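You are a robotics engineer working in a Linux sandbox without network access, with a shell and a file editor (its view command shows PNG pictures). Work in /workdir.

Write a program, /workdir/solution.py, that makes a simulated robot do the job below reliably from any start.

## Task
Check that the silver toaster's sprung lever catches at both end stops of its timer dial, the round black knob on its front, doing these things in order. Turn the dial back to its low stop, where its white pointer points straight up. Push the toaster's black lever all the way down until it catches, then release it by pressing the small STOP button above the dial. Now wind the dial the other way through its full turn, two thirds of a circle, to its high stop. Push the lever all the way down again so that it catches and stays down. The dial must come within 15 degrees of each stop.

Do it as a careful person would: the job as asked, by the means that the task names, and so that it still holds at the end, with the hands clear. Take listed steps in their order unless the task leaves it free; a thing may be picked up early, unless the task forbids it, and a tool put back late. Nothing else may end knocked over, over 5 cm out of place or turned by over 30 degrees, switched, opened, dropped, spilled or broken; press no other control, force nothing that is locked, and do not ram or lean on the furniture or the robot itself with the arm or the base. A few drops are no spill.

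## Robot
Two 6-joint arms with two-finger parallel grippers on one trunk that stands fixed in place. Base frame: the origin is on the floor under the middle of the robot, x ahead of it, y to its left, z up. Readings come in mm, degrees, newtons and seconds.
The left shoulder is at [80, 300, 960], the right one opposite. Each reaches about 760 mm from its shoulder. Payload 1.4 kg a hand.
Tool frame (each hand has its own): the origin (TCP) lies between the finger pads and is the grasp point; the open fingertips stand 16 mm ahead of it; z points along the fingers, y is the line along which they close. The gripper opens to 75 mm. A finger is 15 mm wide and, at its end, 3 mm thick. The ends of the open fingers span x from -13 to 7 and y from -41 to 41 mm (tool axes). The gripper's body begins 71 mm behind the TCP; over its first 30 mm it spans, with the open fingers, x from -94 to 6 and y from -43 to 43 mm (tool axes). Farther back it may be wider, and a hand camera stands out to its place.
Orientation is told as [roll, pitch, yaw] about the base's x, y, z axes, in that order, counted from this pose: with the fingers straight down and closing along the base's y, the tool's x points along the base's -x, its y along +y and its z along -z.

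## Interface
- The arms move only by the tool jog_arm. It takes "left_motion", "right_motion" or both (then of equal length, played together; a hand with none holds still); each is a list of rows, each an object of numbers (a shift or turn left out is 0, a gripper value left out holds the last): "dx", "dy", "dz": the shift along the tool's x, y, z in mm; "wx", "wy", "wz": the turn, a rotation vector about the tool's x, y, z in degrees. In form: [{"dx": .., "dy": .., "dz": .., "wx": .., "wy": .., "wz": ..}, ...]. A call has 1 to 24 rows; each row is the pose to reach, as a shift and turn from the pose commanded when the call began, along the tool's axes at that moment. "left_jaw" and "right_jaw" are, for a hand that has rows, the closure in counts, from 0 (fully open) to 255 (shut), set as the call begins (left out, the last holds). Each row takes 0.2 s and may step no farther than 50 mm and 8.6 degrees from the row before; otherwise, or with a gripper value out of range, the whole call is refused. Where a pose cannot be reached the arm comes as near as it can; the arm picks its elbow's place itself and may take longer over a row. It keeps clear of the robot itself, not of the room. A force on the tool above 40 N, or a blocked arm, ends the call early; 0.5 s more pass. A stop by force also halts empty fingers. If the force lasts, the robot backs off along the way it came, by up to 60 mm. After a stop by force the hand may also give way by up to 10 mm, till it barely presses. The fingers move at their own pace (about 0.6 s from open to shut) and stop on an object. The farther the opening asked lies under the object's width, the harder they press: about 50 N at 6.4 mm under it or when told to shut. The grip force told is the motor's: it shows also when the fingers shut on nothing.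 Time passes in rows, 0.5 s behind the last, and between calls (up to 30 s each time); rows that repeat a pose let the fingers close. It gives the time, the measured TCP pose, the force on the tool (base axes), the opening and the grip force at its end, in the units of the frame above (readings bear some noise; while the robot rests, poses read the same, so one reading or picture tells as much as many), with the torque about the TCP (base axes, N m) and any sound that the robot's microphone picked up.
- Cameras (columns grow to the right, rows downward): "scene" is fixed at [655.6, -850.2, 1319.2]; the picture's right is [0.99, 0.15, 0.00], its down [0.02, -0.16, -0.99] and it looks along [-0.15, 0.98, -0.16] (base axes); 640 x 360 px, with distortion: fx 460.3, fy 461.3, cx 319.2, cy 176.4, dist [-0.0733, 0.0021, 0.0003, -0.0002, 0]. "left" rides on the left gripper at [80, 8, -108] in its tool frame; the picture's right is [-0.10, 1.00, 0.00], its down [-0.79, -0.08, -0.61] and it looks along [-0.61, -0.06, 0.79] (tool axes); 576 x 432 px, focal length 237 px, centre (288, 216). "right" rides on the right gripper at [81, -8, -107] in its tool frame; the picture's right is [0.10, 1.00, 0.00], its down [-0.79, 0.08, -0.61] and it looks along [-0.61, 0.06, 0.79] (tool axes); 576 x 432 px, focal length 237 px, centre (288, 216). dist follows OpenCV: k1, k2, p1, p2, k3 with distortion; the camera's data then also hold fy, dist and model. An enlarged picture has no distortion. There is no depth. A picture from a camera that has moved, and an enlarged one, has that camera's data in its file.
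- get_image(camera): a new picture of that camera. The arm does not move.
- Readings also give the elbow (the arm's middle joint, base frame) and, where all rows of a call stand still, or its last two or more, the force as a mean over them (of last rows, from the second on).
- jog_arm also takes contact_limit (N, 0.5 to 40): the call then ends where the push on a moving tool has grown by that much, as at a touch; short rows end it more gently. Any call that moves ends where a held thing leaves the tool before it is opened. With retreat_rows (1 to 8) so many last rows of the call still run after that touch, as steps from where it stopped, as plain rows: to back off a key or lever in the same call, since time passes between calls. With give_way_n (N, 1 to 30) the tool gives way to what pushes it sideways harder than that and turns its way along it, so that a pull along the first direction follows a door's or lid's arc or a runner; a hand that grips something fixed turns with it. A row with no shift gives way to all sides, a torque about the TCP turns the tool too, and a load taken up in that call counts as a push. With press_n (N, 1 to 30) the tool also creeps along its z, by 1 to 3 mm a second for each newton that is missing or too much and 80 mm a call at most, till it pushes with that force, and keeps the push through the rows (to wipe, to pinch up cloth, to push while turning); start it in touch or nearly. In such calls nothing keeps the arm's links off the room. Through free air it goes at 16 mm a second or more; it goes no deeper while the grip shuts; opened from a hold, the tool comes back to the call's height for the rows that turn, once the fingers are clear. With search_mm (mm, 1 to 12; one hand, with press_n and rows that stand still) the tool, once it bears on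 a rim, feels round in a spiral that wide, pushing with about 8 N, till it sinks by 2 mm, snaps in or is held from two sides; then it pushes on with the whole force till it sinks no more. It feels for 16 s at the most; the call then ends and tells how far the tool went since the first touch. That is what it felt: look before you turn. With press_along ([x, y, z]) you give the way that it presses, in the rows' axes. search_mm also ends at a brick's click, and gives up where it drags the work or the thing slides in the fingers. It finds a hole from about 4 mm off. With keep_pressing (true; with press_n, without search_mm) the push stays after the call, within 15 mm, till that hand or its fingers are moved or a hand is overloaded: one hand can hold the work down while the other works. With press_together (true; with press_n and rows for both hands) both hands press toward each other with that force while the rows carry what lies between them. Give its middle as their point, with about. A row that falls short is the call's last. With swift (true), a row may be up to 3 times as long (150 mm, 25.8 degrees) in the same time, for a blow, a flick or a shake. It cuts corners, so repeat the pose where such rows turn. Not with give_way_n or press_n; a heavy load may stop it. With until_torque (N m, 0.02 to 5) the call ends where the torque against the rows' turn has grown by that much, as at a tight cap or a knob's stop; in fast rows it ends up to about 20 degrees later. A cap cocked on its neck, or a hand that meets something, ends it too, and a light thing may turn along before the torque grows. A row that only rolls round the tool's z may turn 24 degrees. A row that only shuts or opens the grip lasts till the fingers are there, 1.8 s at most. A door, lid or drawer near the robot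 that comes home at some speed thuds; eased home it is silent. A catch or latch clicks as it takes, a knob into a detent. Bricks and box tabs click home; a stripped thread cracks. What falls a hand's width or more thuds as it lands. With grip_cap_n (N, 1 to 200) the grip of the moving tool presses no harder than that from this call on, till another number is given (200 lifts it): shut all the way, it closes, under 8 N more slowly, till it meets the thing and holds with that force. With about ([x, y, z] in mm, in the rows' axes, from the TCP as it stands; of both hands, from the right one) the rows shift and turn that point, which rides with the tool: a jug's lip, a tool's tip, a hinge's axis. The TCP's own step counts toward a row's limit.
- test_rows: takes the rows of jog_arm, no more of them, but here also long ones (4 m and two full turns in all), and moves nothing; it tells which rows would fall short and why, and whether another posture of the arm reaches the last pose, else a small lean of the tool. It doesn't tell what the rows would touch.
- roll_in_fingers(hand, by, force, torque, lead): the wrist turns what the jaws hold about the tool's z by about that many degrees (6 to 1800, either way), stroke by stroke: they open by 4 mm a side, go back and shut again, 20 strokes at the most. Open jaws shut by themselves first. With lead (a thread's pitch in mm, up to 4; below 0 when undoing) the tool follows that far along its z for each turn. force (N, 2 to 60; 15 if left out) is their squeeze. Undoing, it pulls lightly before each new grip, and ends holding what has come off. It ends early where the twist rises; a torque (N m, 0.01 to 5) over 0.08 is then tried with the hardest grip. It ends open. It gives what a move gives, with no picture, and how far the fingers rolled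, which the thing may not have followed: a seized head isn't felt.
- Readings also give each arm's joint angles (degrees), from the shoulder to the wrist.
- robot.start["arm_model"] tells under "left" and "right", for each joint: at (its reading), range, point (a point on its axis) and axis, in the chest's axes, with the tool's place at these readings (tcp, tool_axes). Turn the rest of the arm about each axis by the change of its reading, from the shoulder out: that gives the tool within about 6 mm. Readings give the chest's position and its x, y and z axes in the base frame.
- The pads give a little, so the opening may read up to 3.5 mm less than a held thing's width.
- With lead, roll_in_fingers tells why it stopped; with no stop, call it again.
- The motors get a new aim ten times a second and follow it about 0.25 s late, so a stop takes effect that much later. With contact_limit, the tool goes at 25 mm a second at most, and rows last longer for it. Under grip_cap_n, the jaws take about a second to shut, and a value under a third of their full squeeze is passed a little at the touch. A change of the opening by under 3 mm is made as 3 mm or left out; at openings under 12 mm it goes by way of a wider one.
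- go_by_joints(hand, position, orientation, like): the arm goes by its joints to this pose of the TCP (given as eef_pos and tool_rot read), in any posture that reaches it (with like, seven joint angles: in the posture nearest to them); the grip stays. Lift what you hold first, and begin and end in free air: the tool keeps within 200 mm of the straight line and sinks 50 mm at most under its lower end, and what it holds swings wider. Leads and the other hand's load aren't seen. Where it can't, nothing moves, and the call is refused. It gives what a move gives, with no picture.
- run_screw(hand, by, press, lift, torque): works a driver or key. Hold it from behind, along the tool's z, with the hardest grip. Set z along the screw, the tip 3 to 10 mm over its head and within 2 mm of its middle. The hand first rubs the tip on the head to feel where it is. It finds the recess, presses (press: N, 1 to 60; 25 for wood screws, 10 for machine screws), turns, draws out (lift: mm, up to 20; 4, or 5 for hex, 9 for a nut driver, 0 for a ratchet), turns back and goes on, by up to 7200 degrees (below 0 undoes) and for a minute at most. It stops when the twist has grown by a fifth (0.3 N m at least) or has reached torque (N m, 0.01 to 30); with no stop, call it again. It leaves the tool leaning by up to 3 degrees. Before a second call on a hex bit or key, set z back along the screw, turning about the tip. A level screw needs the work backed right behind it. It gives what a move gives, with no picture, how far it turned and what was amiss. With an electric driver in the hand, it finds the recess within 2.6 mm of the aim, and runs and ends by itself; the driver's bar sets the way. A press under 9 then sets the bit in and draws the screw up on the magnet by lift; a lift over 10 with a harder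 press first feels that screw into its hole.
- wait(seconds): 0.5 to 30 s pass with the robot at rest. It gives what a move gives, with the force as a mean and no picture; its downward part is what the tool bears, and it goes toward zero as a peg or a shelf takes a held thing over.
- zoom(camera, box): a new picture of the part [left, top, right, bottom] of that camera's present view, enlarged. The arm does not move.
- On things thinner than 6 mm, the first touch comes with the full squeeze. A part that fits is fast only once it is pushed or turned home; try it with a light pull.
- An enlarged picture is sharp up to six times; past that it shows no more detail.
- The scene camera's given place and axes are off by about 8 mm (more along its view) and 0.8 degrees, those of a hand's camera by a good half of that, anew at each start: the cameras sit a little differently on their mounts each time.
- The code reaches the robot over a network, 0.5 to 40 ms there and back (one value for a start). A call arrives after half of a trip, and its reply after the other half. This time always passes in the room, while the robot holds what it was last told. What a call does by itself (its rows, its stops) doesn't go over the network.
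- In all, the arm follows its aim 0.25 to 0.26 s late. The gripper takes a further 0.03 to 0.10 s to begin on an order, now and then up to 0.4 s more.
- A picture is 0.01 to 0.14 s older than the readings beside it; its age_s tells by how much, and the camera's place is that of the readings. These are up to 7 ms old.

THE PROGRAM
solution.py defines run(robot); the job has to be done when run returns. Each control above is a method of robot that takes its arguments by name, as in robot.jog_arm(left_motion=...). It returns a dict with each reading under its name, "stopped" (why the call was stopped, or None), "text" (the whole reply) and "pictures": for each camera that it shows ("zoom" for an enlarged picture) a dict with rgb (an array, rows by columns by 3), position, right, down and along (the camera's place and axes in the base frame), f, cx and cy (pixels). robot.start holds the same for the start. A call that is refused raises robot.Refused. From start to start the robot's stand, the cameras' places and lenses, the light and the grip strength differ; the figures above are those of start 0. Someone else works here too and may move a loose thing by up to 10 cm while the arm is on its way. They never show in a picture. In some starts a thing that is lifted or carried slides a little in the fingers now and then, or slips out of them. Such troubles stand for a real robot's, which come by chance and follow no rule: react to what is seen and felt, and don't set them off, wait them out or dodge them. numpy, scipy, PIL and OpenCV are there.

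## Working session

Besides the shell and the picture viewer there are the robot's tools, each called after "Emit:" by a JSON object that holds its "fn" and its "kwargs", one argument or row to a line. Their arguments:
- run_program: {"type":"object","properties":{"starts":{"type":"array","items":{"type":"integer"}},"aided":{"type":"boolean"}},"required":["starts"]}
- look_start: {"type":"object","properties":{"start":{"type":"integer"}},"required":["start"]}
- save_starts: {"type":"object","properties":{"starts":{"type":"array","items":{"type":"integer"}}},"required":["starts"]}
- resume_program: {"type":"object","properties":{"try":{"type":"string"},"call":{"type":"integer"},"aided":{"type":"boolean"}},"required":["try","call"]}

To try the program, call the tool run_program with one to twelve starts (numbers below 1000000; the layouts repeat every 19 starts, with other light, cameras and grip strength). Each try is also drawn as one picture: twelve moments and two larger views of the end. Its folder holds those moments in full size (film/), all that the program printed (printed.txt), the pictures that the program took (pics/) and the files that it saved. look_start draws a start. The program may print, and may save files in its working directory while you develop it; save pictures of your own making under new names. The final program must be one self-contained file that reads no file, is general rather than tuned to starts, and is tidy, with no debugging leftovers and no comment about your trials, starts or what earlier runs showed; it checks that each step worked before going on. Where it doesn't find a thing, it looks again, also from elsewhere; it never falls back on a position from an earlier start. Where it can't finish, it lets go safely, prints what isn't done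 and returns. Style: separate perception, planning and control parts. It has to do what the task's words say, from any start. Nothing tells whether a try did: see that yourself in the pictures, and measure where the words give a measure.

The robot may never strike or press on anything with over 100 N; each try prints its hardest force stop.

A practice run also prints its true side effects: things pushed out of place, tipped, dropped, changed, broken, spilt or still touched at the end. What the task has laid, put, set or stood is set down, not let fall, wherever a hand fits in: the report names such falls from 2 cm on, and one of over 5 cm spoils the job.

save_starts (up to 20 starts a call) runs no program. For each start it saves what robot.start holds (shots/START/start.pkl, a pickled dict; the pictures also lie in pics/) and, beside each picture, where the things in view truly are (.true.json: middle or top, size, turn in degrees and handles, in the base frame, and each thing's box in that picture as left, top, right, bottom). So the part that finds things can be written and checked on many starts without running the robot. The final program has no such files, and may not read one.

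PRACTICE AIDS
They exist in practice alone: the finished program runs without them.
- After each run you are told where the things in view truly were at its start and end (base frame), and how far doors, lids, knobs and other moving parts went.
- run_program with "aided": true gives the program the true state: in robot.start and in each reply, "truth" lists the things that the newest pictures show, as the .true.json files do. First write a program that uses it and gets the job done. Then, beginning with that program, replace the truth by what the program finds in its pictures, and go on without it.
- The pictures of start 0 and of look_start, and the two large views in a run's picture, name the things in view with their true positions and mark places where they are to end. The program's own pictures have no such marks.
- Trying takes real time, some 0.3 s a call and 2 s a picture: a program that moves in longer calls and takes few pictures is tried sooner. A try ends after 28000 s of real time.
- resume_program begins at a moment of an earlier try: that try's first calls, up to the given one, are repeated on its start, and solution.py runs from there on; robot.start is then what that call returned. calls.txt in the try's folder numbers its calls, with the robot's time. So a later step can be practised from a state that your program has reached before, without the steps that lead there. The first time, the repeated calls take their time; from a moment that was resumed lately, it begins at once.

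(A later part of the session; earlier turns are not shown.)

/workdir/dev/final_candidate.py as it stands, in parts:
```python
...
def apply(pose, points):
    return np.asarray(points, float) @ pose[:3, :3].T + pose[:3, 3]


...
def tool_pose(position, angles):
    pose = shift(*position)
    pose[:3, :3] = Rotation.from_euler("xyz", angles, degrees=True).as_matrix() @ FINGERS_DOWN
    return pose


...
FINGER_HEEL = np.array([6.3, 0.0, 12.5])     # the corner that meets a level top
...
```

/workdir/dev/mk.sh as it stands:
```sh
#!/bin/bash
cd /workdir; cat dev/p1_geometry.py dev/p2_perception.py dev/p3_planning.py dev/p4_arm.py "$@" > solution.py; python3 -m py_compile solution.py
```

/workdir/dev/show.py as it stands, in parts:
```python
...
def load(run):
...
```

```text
truly, at the start (base frame, mm): browning dial middle [592.0, 47.0, 971.0], turned to 100.0 degrees (shut 0.0, open 240.0); toaster lever middle [684.0, 103.0, 1054.0], slid to -0.0 (shut 0.0, open 55.0); toaster cancel button middle [595.0, 47.0, 1026.0], slid to -0.0 (shut 0.0, open 2.0); dishwasher power button middle [325.0, -349.0, 752.0], slid to -0.0 (shut 0.0, open 2.0); dishwasher start button middle [325.0, -409.0, 752.0], slid to -0.0 (shut 0.0, open 2.0); leftover egg roll middle [559.0, 420.0, 934.0], turned -90.0 degrees; side plate middle [580.0, 420.0, 924.0], turned -90.0 degrees; dishwasher program dial middle [323.0, -582.0, 762.0], turned to -0.0 degrees (shut 0.0, open 240.0); leftover egg roll middle [597.0, 420.0, 934.0], turned -90.0 degrees; left hot plate knob middle [607.0, -175.0, 944.0], turned to 0.0 degrees (shut 0.0, open 165.0); dishwasher door middle [353.0, -434.0, 496.0], turned to -0.0 degrees (shut 0.0, open 88.0)
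truly, at the end (base frame, mm): browning dial middle [592.0, 47.0, 971.0], turned to 239.1 degrees (shut 0.0, open 240.0); toaster lever middle [684.0, 103.0, 999.0], slid to 54.5 (shut 0.0, open 55.0); toaster cancel button middle [595.0, 47.0, 1026.0], slid to -0.0 (shut 0.0, open 2.0); dishwasher power button middle [325.0, -349.0, 752.0], slid to -0.0 (shut 0.0, open 2.0); dishwasher start button middle [325.0, -409.0, 752.0], slid to -0.0 (shut 0.0, open 2.0); dishwasher program dial middle [323.0, -582.0, 762.0], turned to -0.0 degrees (shut 0.0, open 240.0); left hot plate knob middle [607.0, -175.0, 944.0], turned to 0.0 degrees (shut 0.0, open 165.0); toaster middle [740.0, 92.0, 1016.0], turned -90.0 degrees; leftover egg roll middle [559.0, 420.0, 934.0], turned -90.0 degrees; red kettle middle [744.0, -195.0, 1075.0], turned -28.0 degrees; kettle lid middle [755.0, -175.0, 1112.0], turned -28.0 degrees; side plate middle [580.0, 420.0, 924.0], turned -90.0 degrees; dishwasher door middle [353.0, -434.0, 496.0], turned to -0.0 degrees (shut 0.0, open 88.0); leftover egg roll middle [597.0, 420.0, 934.0], turned -90.0 degrees
truly, parts that move: browning dial turns from 0 (shut) to 240 (open) degrees: 100 at the start, -0 to 240 on the way, 239.1 at the end; toaster lever slides from 0 (shut) to 55 (open) mm: -0 at the start, -0 to 54.8 on the way, 54.5 at the end; toaster cancel button slides from 0 (shut) to 2 (open) mm: -0 at the start, -0 to 2.1 on the way, -0 at the end; dishwasher power button slides from 0 (shut) to 2 (open) mm: -0 at the start, -0 to -0 on the way, -0 at the end; dishwasher start button slides from 0 (shut) to 2 (open) mm: -0 at the start, -0 to -0 on the way, -0 at the end; dishwasher program dial turns from 0 (shut) to 240 (open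) degrees: -0 at the start, -0 to -0 on the way, -0 at the end; left hot plate knob turns from 0 (shut) to 165 (open) degrees: 0 at the start, 0 to 0 on the way, 0 at the end; dishwasher door turns from 0 (shut) to 88 (open) degrees: -0 at the start, -0 to -0 on the way, -0 at the end
Done: the lever caught at both end stops of the dial.

start 904417: the program ran to its end; ended at 176 s after 100 calls; force stops 0; side effects: none; picture: runs/011_start904417/film.png
truly, at the start (base frame, mm): browning dial middle [592.0, 47.0, 971.0], turned to 100.0 degrees (shut 0.0, open 240.0); toaster lever middle [684.0, 103.0, 1054.0], slid to -0.0 (shut 0.0, open 55.0); toaster cancel button middle [595.0, 47.0, 1026.0], slid to -0.0 (shut 0.0, open 2.0); dishwasher power button middle [325.0, -349.0, 752.0], slid to -0.0 (shut 0.0, open 2.0); dishwasher start button middle [325.0, -409.0, 752.0], slid to -0.0 (shut 0.0, open 2.0); leftover egg roll middle [559.0, 420.0, 934.0], turned -90.0 degrees; side plate middle [580.0, 420.0, 924.0], turned -90.0 degrees; dishwasher program dial middle [323.0, -582.0, 762.0], turned to -0.0 degrees (shut 0.0, open 240.0); leftover egg roll middle [597.0, 420.0, 934.0], turned -90.0 degrees; left hot plate knob middle [607.0, -175.0, 944.0], turned to 0.0 degrees (shut 0.0, open 165.0); dishwasher door middle [353.0, -434.0, 496.0], turned to -0.0 degrees (shut 0.0, open 88.0)
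truly, at the end (base frame, mm): browning dial middle [592.0, 47.0, 971.0], turned to 240.0 degrees (shut 0.0, open 240.0); toaster lever middle [684.0, 103.0, 999.0], slid to 54.5 (shut 0.0, open 55.0); toaster cancel button middle [595.0, 47.0, 1026.0], slid to -0.0 (shut 0.0, open 2.0); dishwasher power button middle [325.0, -349.0, 752.0], slid to -0.0 (shut 0.0, open 2.0); dishwasher start button middle [325.0, -409.0, 752.0], slid to -0.0 (shut 0.0, open 2.0); dishwasher program dial middle [323.0, -582.0, 762.0], turned to -0.0 degrees (shut 0.0, open 240.0); toaster middle [740.0, 92.0, 1016.0], turned -90.0 degrees; left hot plate knob middle [607.0, -175.0, 944.0], turned to 0.0 degrees (shut 0.0, open 165.0); leftover egg roll middle [559.0, 420.0, 934.0], turned -90.0 degrees; red kettle middle [744.0, -195.0, 1075.0], turned -28.0 degrees; kettle lid middle [755.0, -175.0, 1112.0], turned -28.0 degrees; side plate middle [580.0, 420.0, 924.0], turned -90.0 degrees; dishwasher door middle [353.0, -434.0, 496.0], turned to -0.0 degrees (shut 0.0, open 88.0); leftover egg roll middle [597.0, 420.0, 934.0], turned -90.0 degrees
truly, parts that move: browning dial turns from 0 (shut) to 240 (open) degrees: 100 at the start, -0 to 240 on the way, 240 at the end; toaster lever slides from 0 (shut) to 55 (open) mm: -0 at the start, -0 to 54.8 on the way, 54.5 at the end; toaster cancel button slides from 0 (shut) to 2 (open) mm: -0 at the start, -0 to 2 on the way, -0 at the end; dishwasher power button slides from 0 (shut) to 2 (open) mm: -0 at the start, -0 to -0 on the way, -0 at the end; dishwasher start button slides from 0 (shut) to 2 (open) mm: -0 at the start, -0 to -0 on the way, -0 at the end; dishwasher program dial turns from 0 (shut) to 240 (open)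 degrees: -0 at the start, -0 to -0 on the way, -0 at the end; left hot plate knob turns from 0 (shut) to 165 (open) degrees: 0 at the start, 0 to 0 on the way, 0 at the end; dishwasher door turns from 0 (shut) to 88 (open) degrees: -0 at the start, -0 to -0 on the way, -0 at the end
Done: the lever caught at both end stops of the dial.

start 250: the program ran to its end; ended at 173 s after 97 calls; force stops 0; side effects: none; picture: runs/011_start250/film.png
truly, at the start (base frame, mm): browning dial middle [642.0, 47.0, 971.0], turned to 100.0 degrees (shut 0.0, open 240.0); toaster lever middle [734.0, 103.0, 1054.0], slid to -0.0 (shut 0.0, open 55.0); toaster cancel button middle [645.0, 47.0, 1026.0], slid to -0.0 (shut 0.0, open 2.0); dishwasher power button middle [375.0, -349.0, 752.0], slid to -0.0 (shut 0.0, open 2.0); dishwasher start button middle [375.0, -409.0, 752.0], slid to -0.0 (shut 0.0, open 2.0); dishwasher program dial middle [373.0, -582.0, 762.0], turned to -0.0 degrees (shut 0.0, open 240.0); leftover egg roll middle [609.0, 420.0, 934.0], turned -90.0 degrees; side plate middle [630.0, 420.0, 924.0], turned -90.0 degrees; leftover egg roll middle [647.0, 420.0, 934.0], turned -90.0 degrees; left hot plate knob middle [657.0, -175.0, 944.0], turned to 0.0 degrees (shut 0.0, open 165.0); dishwasher door middle [403.0, -434.0, 496.0], turned to -0.0 degrees (shut 0.0, open 88.0)
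truly, at the end (base frame, mm): browning dial middle [642.0, 48.0, 971.0], turned to 240.0 degrees (shut 0.0, open 240.0); toaster lever middle [734.0, 104.0, 999.0], slid to 54.5 (shut 0.0, open 55.0); toaster cancel button middle [645.0, 48.0, 1026.0], slid to -0.0 (shut 0.0, open 2.0); dishwasher power button middle [375.0, -349.0, 752.0], slid to -0.0 (shut 0.0, open 2.0); dishwasher start button middle [375.0, -409.0, 752.0], slid to -0.0 (shut 0.0, open 2.0); dishwasher program dial middle [373.0, -582.0, 762.0], turned to -0.0 degrees (shut 0.0, open 240.0); toaster middle [790.0, 93.0, 1016.0], turned -90.0 degrees; left hot plate knob middle [657.0, -175.0, 944.0], turned to 0.0 degrees (shut 0.0, open 165.0); right hot plate knob middle [657.0, -360.0, 944.0], turned to 0.0 degrees (shut 0.0, open 165.0); leftover egg roll middle [609.0, 420.0, 934.0], turned -90.0 degrees; side plate middle [630.0, 420.0, 924.0], turned -90.0 degrees; red kettle middle [794.0, -195.0, 1075.0], turned -28.0 degrees; kettle lid middle [805.0, -175.0, 1112.0], turned -28.0 degrees; leftover egg roll middle [647.0, 420.0, 934.0], turned -90.0 degrees; dishwasher door middle [403.0, -434.0, 496.0], turned to -0.0 degrees (shut 0.0, open 88.0)
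truly, parts that move: browning dial turns from 0 (shut) to 240 (open) degrees: 100 at the start, -0 to 240 on the way, 240 at the end; toaster lever slides from 0 (shut) to 55 (open) mm: -0 at the start, -0 to 54.8 on the way, 54.5 at the end; toaster cancel button slides from 0 (shut) to 2 (open) mm: -0 at the start, -0 to 1.6 on the way, -0 at the end; dishwasher power button slides from 0 (shut) to 2 (open) mm: -0 at the start, -0 to -0 on the way, -0 at the end; dishwasher start button slides from 0 (shut) to 2 (open) mm: -0 at the start, -0 to -0 on the way, -0 at the end; dishwasher program dial turns from 0 (shut) to 240 (open) degrees: -0 at the start, -0 to -0 on the way, -0 at the end; left hot plate knob turns from 0 (shut) to 165 (open) degrees: 0 at the start, 0 to 0 on the way, 0 at the end; dishwasher door turns from 0 (shut) to 88 (open) degrees: -0 at the start, -0 to -0 on the way, -0 at the end
Done: the lever caught at both end stops of the dial.

start 333333: the program ran to its end; ended at 173 s after 98 calls; force stops 0; side effects: none; picture: runs/011_start333333/film.png
truly, at the start (base frame, mm): browning dial middle [592.0, 47.0, 971.0], turned to 100.0 degrees (shut 0.0, open 240.0); toaster lever middle [684.0, 103.0, 1054.0], slid to -0.0 (shut 0.0, open 55.0); toaster cancel button middle [595.0, 47.0, 1026.0], slid to -0.0 (shut 0.0, open 2.0); dishwasher power button middle [325.0, -349.0, 752.0], slid to -0.0 (shut 0.0, open 2.0); dishwasher start button middle [325.0, -409.0, 752.0], slid to -0.0 (shut 0.0, open 2.0); leftover egg roll middle [559.0, 420.0, 934.0], turned -90.0 degrees; side plate middle [580.0, 420.0, 924.0], turned -90.0 degrees; dishwasher program dial middle [323.0, -582.0, 762.0], turned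 to -0.0 degrees (shut 0.0, open 240.0); right hot plate knob middle [607.0, -360.0, 944.0], turned to 0.0 degrees (shut 0.0, open 165.0); leftover egg roll middle [597.0, 420.0, 934.0], turned -90.0 degrees; left hot plate knob middle [607.0, -175.0, 944.0], turned to 0.0 degrees (shut 0.0, open 165.0); dishwasher door middle [353.0, -434.0, 496.0], turned to -0.0 degrees (shut 0.0, open 88.0)
truly, at the end (base frame, mm): browning dial middle [592.0, 47.0, 971.0], turned to 240.0 degrees (shut 0.0, open 240.0); toaster lever middle [684.0, 103.0, 999.0], slid to 54.5 (shut 0.0, open 55.0); toaster cancel button middle [595.0, 47.0, 1026.0], slid to -0.0 (shut 0.0, open 2.0); dishwasher power button middle [325.0, -349.0, 752.0], slid to -0.0 (shut 0.0, open 2.0); dishwasher start button middle [325.0, -409.0, 752.0], slid to -0.0 (shut 0.0, open 2.0); dishwasher program dial middle [323.0, -582.0, 762.0], turned to -0.0 degrees (shut 0.0, open 240.0); right hot plate knob middle [607.0, -360.0, 944.0], turned to 0.0 degrees (shut 0.0, open 165.0); toaster middle [740.0, 92.0, 1016.0], turned -90.0 degrees; left hot plate knob middle [607.0, -175.0, 944.0], turned to 0.0 degrees (shut 0.0, open 165.0); leftover egg roll middle [559.0, 420.0, 934.0], turned -90.0 degrees; side plate middle [580.0, 420.0, 924.0], turned -90.0 degrees; kettle lid middle [755.0, -175.0, 1112.0], turned -28.0 degrees; red kettle middle [744.0, -195.0, 1075.0], turned -28.0 degrees; leftover egg roll middle [597.0, 420.0, 934.0], turned -90.0 degrees; dishwasher door middle [353.0, -434.0, 496.0], turned to -0.0 degrees (shut 0.0, open 88.0)
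truly, parts that move: browning dial turns from 0 (shut) to 240 (open) degrees: 100 at the start, -0 to 240 on the way, 240 at the end; toaster lever slides from 0 (shut) to 55 (open) mm: -0 at the start, -0 to 54.9 on the way, 54.5 at the end; toaster cancel button slides from 0 (shut) to 2 (open) mm: -0 at the start, -0 to 2.3 on the way, -0 at the end; dishwasher power button slides from 0 (shut) to 2 (open) mm: -0 at the start, -0 to -0 on the way, -0 at the end; dishwasher start button slides from 0 (shut) to 2 (open) mm: -0 at the start, -0 to -0 on the way, -0 at the end; dishwasher program dial turns from 0 (shut) to 240 (open) degrees: -0 at the start, -0 to -0 on the way, -0 at the end; right hot plate knob turns from 0 (shut) to 165 (open) degrees: 0 at the start, 0 to 0 on the way, 0 at the end; left hot plate knob turns from 0 (shut) to 165 (open) degrees: 0 at the start, 0 to 0 on the way, 0 at the end
Done: the lever caught at both end stops of the dial.

start 19: the program ran to its end; ended at 176 s after 100 calls; force stops 0; side effects: none; picture: runs/011_start19/film.png
truly, at the start (base frame, mm): browning dial middle [642.0, 47.0, 971.0], turned to 100.0 degrees (shut 0.0, open 240.0); toaster lever middle [734.0, 103.0, 1054.0], slid to -0.0 (shut 0.0, open 55.0); toaster cancel button middle [645.0, 47.0, 1026.0], slid to -0.0 (shut 0.0, open 2.0); dishwasher power button middle [375.0, -349.0, 752.0], slid to -0.0 (shut 0.0, open 2.0); dishwasher start button middle [375.0, -409.0, 752.0], slid to -0.0 (shut 0.0, open 2.0); dishwasher program dial middle [373.0, -582.0, 762.0], turned to -0.0 degrees (shut 0.0, open 240.0); leftover egg roll middle [609.0, 420.0, 934.0], turned -90.0 degrees; side plate middle [630.0,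 420.0, 924.0], turned -90.0 degrees; right hot plate knob middle [657.0, -360.0, 944.0], turned to 0.0 degrees (shut 0.0, open 165.0); leftover egg roll middle [647.0, 420.0, 934.0], turned -90.0 degrees; left hot plate knob middle [657.0, -175.0, 944.0], turned to 0.0 degrees (shut 0.0, open 165.0); dishwasher door middle [403.0, -434.0, 496.0], turned to -0.0 degrees (shut 0.0, open 88.0)
truly, at the end (base frame, mm): browning dial middle [642.0, 48.0, 971.0], turned to 240.0 degrees (shut 0.0, open 240.0); toaster lever middle [734.0, 104.0, 999.0], slid to 54.5 (shut 0.0, open 55.0); toaster cancel button middle [645.0, 48.0, 1026.0], slid to -0.0 (shut 0.0, open 2.0); dishwasher power button middle [375.0, -349.0, 752.0], slid to -0.0 (shut 0.0, open 2.0); dishwasher start button middle [375.0, -409.0, 752.0], slid to -0.0 (shut 0.0, open 2.0); dishwasher program dial middle [373.0, -582.0, 762.0], turned to -0.0 degrees (shut 0.0, open 240.0); toaster middle [790.0, 93.0, 1016.0], turned -90.0 degrees; left hot plate knob middle [657.0, -175.0, 944.0], turned to 0.0 degrees (shut 0.0, open 165.0); right hot plate knob middle [657.0, -360.0, 944.0], turned to 0.0 degrees (shut 0.0, open 165.0); leftover egg roll middle [609.0, 420.0, 934.0], turned -90.0 degrees; kettle lid middle [805.0, -175.0, 1112.0], turned -28.0 degrees; red kettle middle [794.0, -195.0, 1075.0], turned -28.0 degrees; side plate middle [630.0, 420.0, 924.0], turned -90.0 degrees; leftover egg roll middle [647.0, 420.0, 934.0], turned -90.0 degrees; dishwasher door middle [403.0, -434.0, 496.0], turned to -0.0 degrees (shut 0.0, open 88.0)
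truly, parts that move: browning dial turns from 0 (shut) to 240 (open) degrees: 100 at the start, -0 to 240 on the way, 240 at the end; toaster lever slides from 0 (shut) to 55 (open) mm: -0 at the start, -0 to 54.8 on the way, 54.5 at the end; toaster cancel button slides from 0 (shut) to 2 (open) mm: -0 at the start, -0 to 2.2 on the way, -0 at the end; dishwasher power button slides from 0 (shut) to 2 (open) mm: -0 at the start, -0 to -0 on the way, -0 at the end; dishwasher start button slides from 0 (shut) to 2 (open) mm: -0 at the start, -0 to -0 on the way, -0 at the end; dishwasher program dial turns from 0 (shut) to 240 (open) degrees: -0 at the start, -0 to -0 on the way, -0 at the end; right hot plate knob turns from 0 (shut) to 165 (open) degrees: 0 at the start, 0 to 0 on the way, 0 at the end; left hot plate knob turns from 0 (shut) to 165 (open) degrees: 0 at the start, 0 to 0 on the way, 0 at the end
Done: the lever caught at both end stops of the dial.
```

```bash
cd /workdir && ls runs/011_start3307 runs/011_start3307/pics | head -80; sed -n 25,75p runs/011_start3307/calls.txt | cut -c1-220
```

```text
runs/011_start3307:
calls.txt
film
film.png
pics
printed.txt
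solution.py

runs/011_start3307/pics:
000_left.json
000_left.png
000_right.json
000_right.png
000_scene.json
000_scene.png
001_zoom.json
001_zoom.png
006_left.json
006_left.png
010_zoom.json
010_zoom.png
012_zoom.json
012_zoom.png
016_zoom.json
016_zoom.png
019_zoom.json
019_zoom.png
021_zoom.json
021_zoom.png
024_zoom.json
024_zoom.png
026_zoom.json
026_zoom.png
037_zoom.json
037_zoom.png
039_zoom.json
039_zoom.png
042_zoom.json
042_zoom.png
051_left.json
051_left.png
055_zoom.json
055_zoom.png
056_zoom.json
056_zoom.png
063_left.json
063_left.png
067_zoom.json
067_zoom.png
069_zoom.json
069_zoom.png
072_zoom.json
072_zoom.png
074_zoom.json
074_zoom.png
080_zoom.json
080_zoom.png
084_zoom.json
084_zoom.png
086_zoom.json
086_zoom.png
089_zoom.json
089_zoom.png
091_zoom.json
091_zoom.png
093_zoom.json
093_zoom.png
104_zoom.json
104_zoom.png
107_zoom.json
107_zoom.png
110_zoom.json
110_zoom.png
112_zoom.json
112_zoom.png
115_zoom.json
115_zoom.png
117_zoom.json
117_zoom.png
119_zoom.json
25 48.0 s jog_arm
26 48.8 s go_by_joints
27 51.1 s jog_arm
28 53.0 s jog_arm
29 53.1 s zoom
30 55.6 s jog_arm
31 55.6 s zoom
32 57.6 s jog_arm
33 57.6 s zoom
34 62.0 s jog_arm
35 62.9 s jog_arm
36 64.8 s jog_arm
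37 65.6 s go_by_joints
38 67.6 s jog_arm
39 68.3 s go_by_joints
40 68.4 s get_image
41 75.2 s jog_arm
42 77.5 s jog_arm
43 77.6 s zoom
44 78.1 s zoom
45 80.0 s jog_arm
46 80.9 s jog_arm
47 81.6 s go_by_joints
48 84.0 s jog_arm
49 84.7 s go_by_joints
50 84.8 s get_image
51 91.8 s jog_arm
52 94.1 s jog_arm
53 94.2 s zoom
54 96.0 s jog_arm
55 96.1 s zoom
56 98.2 s jog_arm
57 98.3 s zoom
58 99.9 s jog_arm
59 100.0 s zoom
60 101.8 s jog_arm
61 102.7 s jog_arm
62 104.1 s jog_arm
63 105.6 s jog_arm
64 105.7 s zoom
65 107.2 s jog_arm
66 112.5 s jog_arm
67 112.6 s zoom
68 116.4 s jog_arm
69 116.5 s zoom
70 120.3 s jog_arm
71 120.3 s zoom
72 122.2 s jog_arm
73 122.3 s zoom
74 124.2 s jog_arm
75 124.2 s zoom
```

View /workdir/runs/011_start3307/film.png

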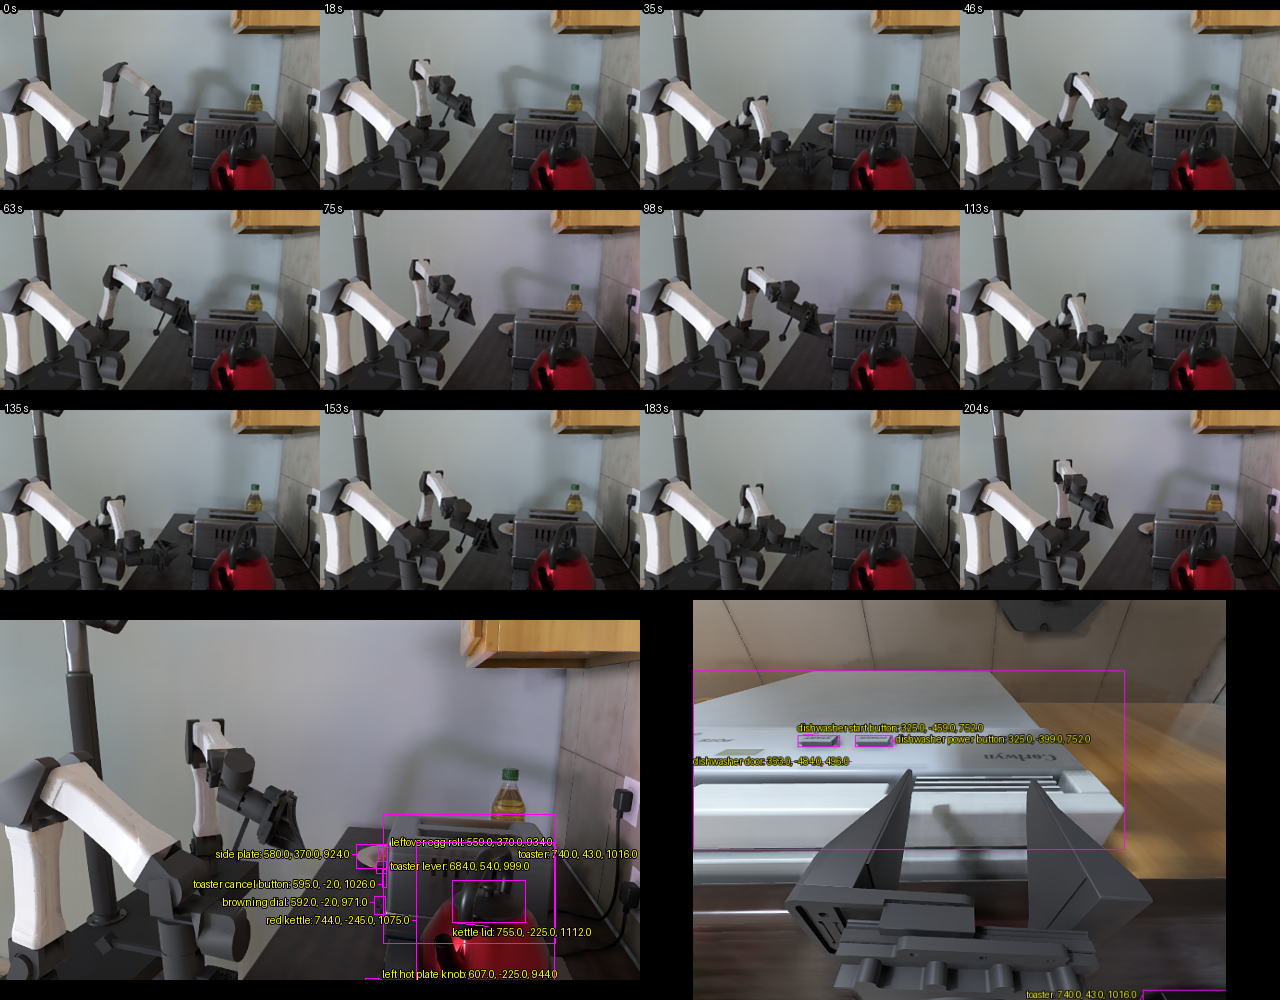

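```bash
cd /workdir && dev/mk.sh dev/p5_job.py dev/rec.py && cat > dev/push.py <<'EOF'
import sys,glob
exec(open('dev/show.py').read().split("if __name__")[0])
for run in sys.argv[1:]:
    V,P,L=load(run)
    for i in P:
        if P[i][1]=='latch_lever:align' and L[i+1][0]=='jog_arm' and len(L[i+1][1]['left_motion'])>12:
            F=P[i][0]; r0=L[i-1][2]; r=L[i+1][2]
            tip=lambda r:apply(np.linalg.inv(F)@tool_pose(r['left_eef_pos'],r['left_tool_rot']),FINGER_HEEL)
            print(run[5:],i,'from',tip(r0),'to',tip(r),'F',np.array(r['left_ft_force']),'T',r['left_ft_torque'],'cmd',round(np.linalg.norm([L[i+1][1]['left_motion'][-1][k] for k in('dx','dy','dz')]),1),r['stopped'] and 'STOP')
EOF
python3 dev/push.py runs/008_* runs/009_*
```

```text
008_start10 39 from [-17.4  74.  121.4] to [-12.9  73.5  55.8] F [0.2 0.1 3.4] T [0.03, 0.07, 0.04] cmd 82.5 None
008_start10 97 from [-17.5  74.5 118.6] to [-12.3  71.5  55.8] F [1.2 0.  3.7] T [0.08, 0.06, 0.0] cmd 81.4 None
008_start11 33 from [-14.3  75.8 121.3] to [-12.4  74.1  55.4] F [-0.3  0.   3.6] T [-0.01, 0.05, 0.05] cmd 85.0 None
008_start11 91 from [-16.9  73.9 120.1] to [-11.7  74.4  55.2] F [ 3.4 -2.4  4.3] T [0.02, 0.06, 0.03] cmd 82.7 None
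008_start12 35 from [-16.6  75.4 118.8] to [-12.6  71.9  55.3] F [ 2.6 -0.8  3.6] T [0.07, 0.06, -0.02] cmd 81.9 None
008_start12 93 from [-17.1  77.6 121. ] to [-12.5  72.6  55.6] F [ 3.2 -1.9  3.8] T [0.08, 0.07, -0.04] cmd 83.7 None
008_start13 33 from [-16.4  75.5 119.6] to [-13.4  72.   55.3] F [ 1.2 -0.1  3.9] T [0.08, 0.12, -0.06] cmd 79.6 None
008_start13 91 from [-16.1  75.5 119.6] to [-12.2  72.5  55. ] F [ 1.8 -1.3  4.1] T [0.06, 0.08, 0.02] cmd 81.2 None
008_start8 33 from [-15.5  76.2 117.1] to [-12.9  73.9  55.6] F [-0.3 -0.2  3.1] T [0.06, 0.07, -0.03] cmd 78.9 None
008_start8 91 from [-15.5  75.8 120. ] to [-13.1  72.2  55.9] F [ 1.9 -0.3  2.9] T [0.04, 0.04, -0.08] cmd 81.5 None
008_start9 33 from [-17.3  76.1 118. ] to [-15.   74.8  55.9] F [ 3.7 -2.6  2.2] T [0.05, 0.04, 0.03] cmd 65.5 None
008_start9 91 from [-17.3  78.  118.1] to [-17.2  74.1  55.8] F [ 2.4 -0.7  2.2] T [0.06, 0.01, -0.04] cmd 65.9 None
009_start1234 33 from [-17.1  75.3 119.5] to [-11.2  75.6  55.5] F [ 2.3 -1.8  3. ] T [0.02, 0.02, -0.04] cmd 82.5 None
009_start1234 92 from [-17.7  75.4 120.5] to [-13.8  75.   55.2] F [-0.2  0.3  3.5] T [0.05, 0.05, -0.02] cmd 85.1 None
009_start14 33 from [-14.8  75.3 120.6] to [-11.3  74.2  55. ] F [ 1.  -1.2  2.8] T [0.05, 0.06, 0.0] cmd 84.7 None
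009_start14 91 from [-16.3  76.5 118.1] to [-13.   74.2  54.8] F [ 0.6 -1.2  3.2] T [0.04, 0.01, 0.02] cmd 81.2 None
009_start15 33 from [-15.7  74.3 117.2] to [-13.4  73.7  54.6] F [ 0.4 -1.2  3.1] T [0.03, 0.03, -0.03] cmd 80.5 None
009_start15 92 from [-16.8  74.9 120.5] to [-12.4  73.8  54.8] F [ 1.1 -0.6  3.7] T [0.07, 0.02, -0.01] cmd 83.3 None
009_start16 33 from [-17.4  73.8 118.6] to [-12.3  72.9  55.5] F [1.3 0.  2.7] T [0.01, 0.04, -0.01] cmd 78.9 None
009_start16 92 from [-16.7  73.7 120.2] to [-12.9  73.3  55.4] F [1.4 0.4 3.5] T [-0.01, 0.04, -0.03] cmd 81.3 None
009_start17 33 from [-15.9  74.1 118.1] to [-13.1  73.2  55.2] F [2.1 0.4 3.1] T [0.04, 0.02, -0.04] cmd 79.1 None
009_start17 92 from [-17.1  73.6 119.8] to [-13.   71.4  55. ] F [-0.4  1.5  3.8] T [0.08, 0.09, -0.06] cmd 82.0 None
009_start18 33 from [-16.2  76.2 117.4] to [-14.5  74.4  55. ] F [ 0.1 -0.3  2.5] T [0.02, 0.05, -0.04] cmd 82.6 None
009_start18 96 from [-15.8  76.1 120.8] to [-14.6  73.2  55.2] F [0.1 0.8 2.9] T [0.02, 0.04, -0.05] cmd 81.8 None
```

Emit:
{"fn": "run_program", "kwargs": {
  "starts": [3307]
}}

```text
start 3307: the program ran to its end; ended at 175 s after 98 calls; force stops 0; side effects: none; picture: runs/012_start3307/film.png
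truly, at the start (base frame, mm): browning dial middle [592.0, -3.0, 971.0], turned to 100.0 degrees (shut 0.0, open 240.0); toaster lever middle [684.0, 53.0, 1054.0], slid to -0.0 (shut 0.0, open 55.0); toaster cancel button middle [595.0, -3.0, 1026.0], slid to -0.0 (shut 0.0, open 2.0); dishwasher power button middle [325.0, -399.0, 752.0], slid to -0.0 (shut 0.0, open 2.0); dishwasher start button middle [325.0, -459.0, 752.0], slid to -0.0 (shut 0.0, open 2.0); leftover egg roll middle [559.0, 370.0, 934.0], turned -90.0 degrees; side plate middle [580.0, 370.0, 924.0], turned -90.0 degrees; left hot plate knob middle [607.0, -225.0, 944.0], turned to 0.0 degrees (shut 0.0, open 165.0); dishwasher door middle [353.0, -484.0, 496.0], turned to -0.0 degrees (shut 0.0, open 88.0)
truly, at the end (base frame, mm): browning dial middle [592.0, -3.0, 971.0], turned to 240.0 degrees (shut 0.0, open 240.0); toaster lever middle [684.0, 53.0, 999.0], slid to 54.5 (shut 0.0, open 55.0); toaster cancel button middle [595.0, -3.0, 1026.0], slid to -0.0 (shut 0.0, open 2.0); dishwasher power button middle [325.0, -399.0, 752.0], slid to -0.0 (shut 0.0, open 2.0); dishwasher start button middle [325.0, -459.0, 752.0], slid to -0.0 (shut 0.0, open 2.0); left hot plate knob middle [607.0, -225.0, 944.0], turned to 0.0 degrees (shut 0.0, open 165.0); toaster middle [740.0, 43.0, 1016.0], turned -90.0 degrees; leftover egg roll middle [559.0, 370.0, 934.0], turned -90.0 degrees; red kettle middle [744.0, -245.0, 1075.0], turned -28.0 degrees; kettle lid middle [755.0, -225.0, 1112.0], turned -28.0 degrees; side plate middle [580.0, 370.0, 924.0], turned -90.0 degrees; leftover egg roll middle [597.0, 370.0, 934.0], turned -90.0 degrees; dishwasher door middle [353.0, -484.0, 496.0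], turned to -0.0 degrees (shut 0.0, open 88.0)
truly, parts that move: browning dial turns from 0 (shut) to 240 (open) degrees: 100 at the start, -0 to 240 on the way, 240 at the end; toaster lever slides from 0 (shut) to 55 (open) mm: -0 at the start, -0 to 55 on the way, 54.5 at the end; toaster cancel button slides from 0 (shut) to 2 (open) mm: -0 at the start, -0 to 1.8 on the way, -0 at the end; dishwasher power button slides from 0 (shut) to 2 (open) mm: -0 at the start, -0 to -0 on the way, -0 at the end; dishwasher start button slides from 0 (shut) to 2 (open) mm: -0 at the start, -0 to -0 on the way, -0 at the end; left hot plate knob turns from 0 (shut) to 165 (open) degrees: 0 at the start, 0 to 0 on the way, 0 at the end; dishwasher door turns from 0 (shut) to 88 (open) degrees: -0 at the start, -0 to -0 on the way, -0 at the end
mount [-1.1  3.4 -1.7 -0.6 -0.   0.1]
search [(0.94, 405), (0.93, 405), (0.91, 244), (0.44, 225), (0.44, 225), (0.44, 214)] [ 598.    -6.9 1004.    -2.8   -1.5    1.6]
      ! 43 72.9 None ['heard: pop, click']
Done: the lever caught at both end stops of the dial.
```

```bash
cd /workdir && python3 dev/push.py runs/012_*; sed -n 1,14p runs/012_start3307/obs.txt | cut -c1-170; cat > solution.py <<'EOF'
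def run(robot):
    print(robot.start["text"])
    r=robot.get_image(camera="left"); r=robot.get_image(camera="scene")
EOF
python3 - <<'EOF'
import cv2,numpy as np
d='runs/011_start3307/pics/'
ims=[cv2.resize(cv2.imread(d+n+'.png'),(576,432)) for n in('039_zoom','042_zoom','051_left','055_zoom','056_zoom','067_zoom','072_zoom','074_zoom','080_zoom')]
for im,n in zip(ims,(39,42,51,55,56,67,72,74,80)): cv2.putText(im,str(n),(5,20),0,.7,(0,0,255),2)
cv2.imwrite('pics/s.png',np.vstack([np.hstack(ims[i:i+3]) for i in (0,3,6)]))
EOF
```

```text
012_start3307 33 from [-15.8  74.9 121.9] to [-13.8  72.8  54.9] F [-0.2 -0.1  3.6] T [0.02, 0.07, -0.01] cmd 83.9 None
012_start3307 92 from [-15.7  75.6 120.9] to [-11.8  71.5  55. ] F [-1.   0.9  2.8] T [0.12, 0.07, -0.04] cmd 85.2 None
8 19.8 find_toaster:inspect P [594.8 -12.7 995.9  -3.6  -3.2   1.6] 0.84 432 dial 99.2 lev 0.5 lead [-123.3   18.3   97. ] gap 0.0 lag [ 0.1 -1.4 -0.4] [0.1 0.1 0.4]
10 21.7 find_toaster:inspect P [595.8 -10.  994.1  -3.5  -3.3   1.7] 0.91 433 dial 99.2 lev 0.5 lead [-79.9  13.3  87.3] gap 0.0 lag [ 2.7 -1.8  0.1] [-0.2 -0.3 -0.3]
13 25.3 rehearse P [591.3  -8.  991.3  -3.4  -3.1   2.3] 0.99 264 dial 99.2 lev None lead [-48.1  -2.6  18.9] gap 31.9 lag [ 1.1  0.1 -8.6] [ 0.   0.5 -0. ]
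15 29.1 rehearse P [586.2 -10.7 987.8  -3.6  -3.6   1.4] 0.94 400 dial 99.2 lev 0.0 lead [-48.7   3.3  17.5] gap 31.9 lag [ 0.2 -1.5 -2.5] [ 0.9 -0.   0.3]
17 32.9 rehearse P [577.9  -6.5 980.9  -4.6  -2.9   1.1] 0.91 435 dial 99.2 lev 0.0 lead [-45.3  -2.5  21.6] gap 31.9 lag [-1.9 -1.  -8.3] [1.  0.8 0. ]
19 34.7 stroke:align P [579.5  -3.4 981.5  -4.5  -3.3   1.4] 0.92 496 dial 99.2 lev 0.0 lead [-27.3  -1.4   0.5] gap 31.9 lag [ 2.4 -0.2 -5.5] [ 0.3  0.2 -0.3]
21 37.0 stroke:align P [579.9  -3.5 981.2  -4.4  -3.4   1.4] 0.94 496 dial 99.2 lev 0.0 lead [-12.3   1.7   0.9] gap 31.9 lag [ 2.5 -0.  -4.7] [ 0.5  0.5 -0.3]
29 53.0 turn_dial:inspect P [594.5 -12.3 995.3  -3.5  -3.3   1.7] 0.88 445 dial -0.5 lev 0.5 lead [-77.6  16.4  80.6] gap 0.0 lag [-2.2  0.9 11.4] [-0.3 -0.9  0.2]
31 55.5 latch_lever:align P [602.6 -10.4 997.3  -2.8  -3.8   2.2] 0.93 442 dial -0.5 lev 0.0 lead [-47.6  75.3 135.6] gap 0.0 lag [-1.2  1.5  7.3] [-0.1 -0.5 -0.3]
33 57.5 latch_lever:align P [603.3 -11.  994.   -2.5  -4.1   2.3] 0.96 408 dial -0.5 lev 0.0 lead [-10.9  74.9 133.5] gap 0.0 lag [ 2.3  0.6 -3.7] [ 0.6  0.3 -0.2]
36 63.8 latch_lever P [601.5 -13.  996.2  -2.2  -4.    2.1] 0.84 240 dial -0.5 lev 55.0 lead [-20.3  78.  132.7] gap 0.0 lag [-1.7  0.1  7.9] [-0.5 -0.6  0.2]
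38 66.9 press_stop:align P [592.4 -12.7 991.3  -3.3  -3.1   2.5] 0.89 402 dial -1.8 lev 54.5 lead [-34.   -1.   59.3] gap 0.0 lag [ 1.7 -2.8  0.5] [-0.7 -0.5  0.2]
40 68.9 press_stop:align P [593.7 -10.9 990.1  -3.1  -3.3   2.5] 0.92 423 dial -1.2 lev 55.0 lead [-17.5  -2.6  60.1] gap 0.0 lag [ 1.8  0.4 -4.1] [-0.1  0.5  0.1]
47 76.7 press_stop:inspect P [594.3 -12.7 995.   -3.5  -3.4   1.8] 0.89 433 dial -0.4 lev 0.5 lead [-78.5  14.9  85.5] gap 0.0 lag [-4.   2.3  2.6] [-0.2 -0.2  0. ]
```

Emit:
{"fn": "resume_program", "kwargs": {
  "try": "011_start3307",
  "call": 34
}}

```text
start 3307: the program ran to its end; ended at 62 s after 2 calls; force stops 1, the hardest at 40 N; side effects: none; picture: runs/013_start3307/film.png
truly, at the start (base frame, mm): browning dial middle [592.0, -3.0, 971.0], turned to 100.0 degrees (shut 0.0, open 240.0); toaster lever middle [684.0, 53.0, 1054.0], slid to -0.0 (shut 0.0, open 55.0); toaster cancel button middle [595.0, -3.0, 1026.0], slid to -0.0 (shut 0.0, open 2.0); dishwasher power button middle [325.0, -399.0, 752.0], slid to -0.0 (shut 0.0, open 2.0); dishwasher start button middle [325.0, -459.0, 752.0], slid to -0.0 (shut 0.0, open 2.0); leftover egg roll middle [559.0, 370.0, 934.0], turned -90.0 degrees; side plate middle [580.0, 370.0, 924.0], turned -90.0 degrees; left hot plate knob middle [607.0, -225.0, 944.0], turned to 0.0 degrees (shut 0.0, open 165.0); dishwasher door middle [353.0, -484.0, 496.0], turned to -0.0 degrees (shut 0.0, open 88.0)
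truly, at the end (base frame, mm): browning dial middle [592.0, -2.0, 971.0], turned to 0.1 degrees (shut 0.0, open 240.0); toaster lever middle [684.0, 54.0, 999.0], slid to 54.5 (shut 0.0, open 55.0); toaster cancel button middle [595.0, -2.0, 1026.0], slid to -0.0 (shut 0.0, open 2.0); toaster middle [740.0, 43.0, 1016.0], turned -90.0 degrees; dishwasher power button middle [325.0, -399.0, 752.0], slid to -0.0 (shut 0.0, open 2.0); dishwasher start button middle [325.0, -459.0, 752.0], slid to -0.0 (shut 0.0, open 2.0); left hot plate knob middle [607.0, -225.0, 944.0], turned to 0.0 degrees (shut 0.0, open 165.0); side plate middle [580.0, 370.0, 924.0], turned -90.0 degrees; kettle lid middle [755.0, -225.0, 1112.0], turned -28.0 degrees; red kettle middle [744.0, -245.0, 1075.0], turned -28.0 degrees; sunflower oil bottle middle [850.0, 320.0, 1050.0], turned -90.0 degrees; lid middle [850.0, 320.0, 1181.0], turned -90.0 degrees; hot plate cord middle [949.0, -46.0, 927.0]; toaster cord middle [986.0, 123.0, 976.0]; hot plate middle [754.0, -305.0, 943.0], turned -90.0 degrees; dishwasher door middle [353.0, -484.0, 496.0], turned to -0.0 degrees (shut 0.0, open 88.0)
truly, parts that move: browning dial turns from 0 (shut) to 240 (open) degrees: 100 at the start, -0 to 100 on the way, 0.1 at the end; toaster lever slides from 0 (shut) to 55 (open) mm: -0 at the start, -0 to 54.5 on the way, 54.5 at the end; toaster cancel button slides from 0 (shut) to 2 (open) mm: -0 at the start, -0 to -0 on the way, -0 at the end; dishwasher power button slides from 0 (shut) to 2 (open) mm: -0 at the start, -0 to -0 on the way, -0 at the end; dishwasher start button slides from 0 (shut) to 2 (open) mm: -0 at the start, -0 to -0 on the way, -0 at the end; left hot plate knob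 turns from 0 (shut) to 165 (open) degrees: 0 at the start, 0 to 0 on the way, 0 at the end; dishwasher door turns from 0 (shut) to 88 (open) degrees: -0 at the start, -0 to -0 on the way, -0 at the end
time: 62.0
left_eef_pos: [573.6, 64.0, 1057.3]
left_tool_rot: [-10.9, -70.4, 12.4]
left_ft_force: [0.3, -0.4, 0.0]
left_ft_torque: [-0.02, -0.05, -0.01]
left_finger_gap: 0.0
left_grip_force: 0.2
left_joint angles: [32.3, 22.2, 0.0, 86.6, 3.9, 121.1, 16.1]
left_elbow: [161.0, 235.9, 1204.1]
right_eef_pos: [306.6, -300.1, 884.6]
right_tool_rot: [0.5, -0.3, 0.1]
right_ft_force: [0.4, 0.0, -0.3]
right_ft_torque: [-0.02, -0.01, 0.01]
right_finger_gap: 75.0
right_grip_force: 0.0
right_joint angles: [-0.3, 7.8, 0.0, 118.4, 53.4, 89.5, -0.4]
right_elbow: [116.0, -300.2, 1222.0]
left joints allow a turn about the tool's z of: [130.0, -100.0]
chest position: [-0.1, 0.0, 960.0]
chest axes: [[1.0, 0.0, 0.0], [0.0, 1.0, 0.0], [0.0, 0.0, 1.0]]
stops so far: 1, the hardest at 40 N
stopped in row 16 (left hand): the force on the tool passed its limit at 40 N (the readings are from after the stop); the commanded pose is now the measured one
```

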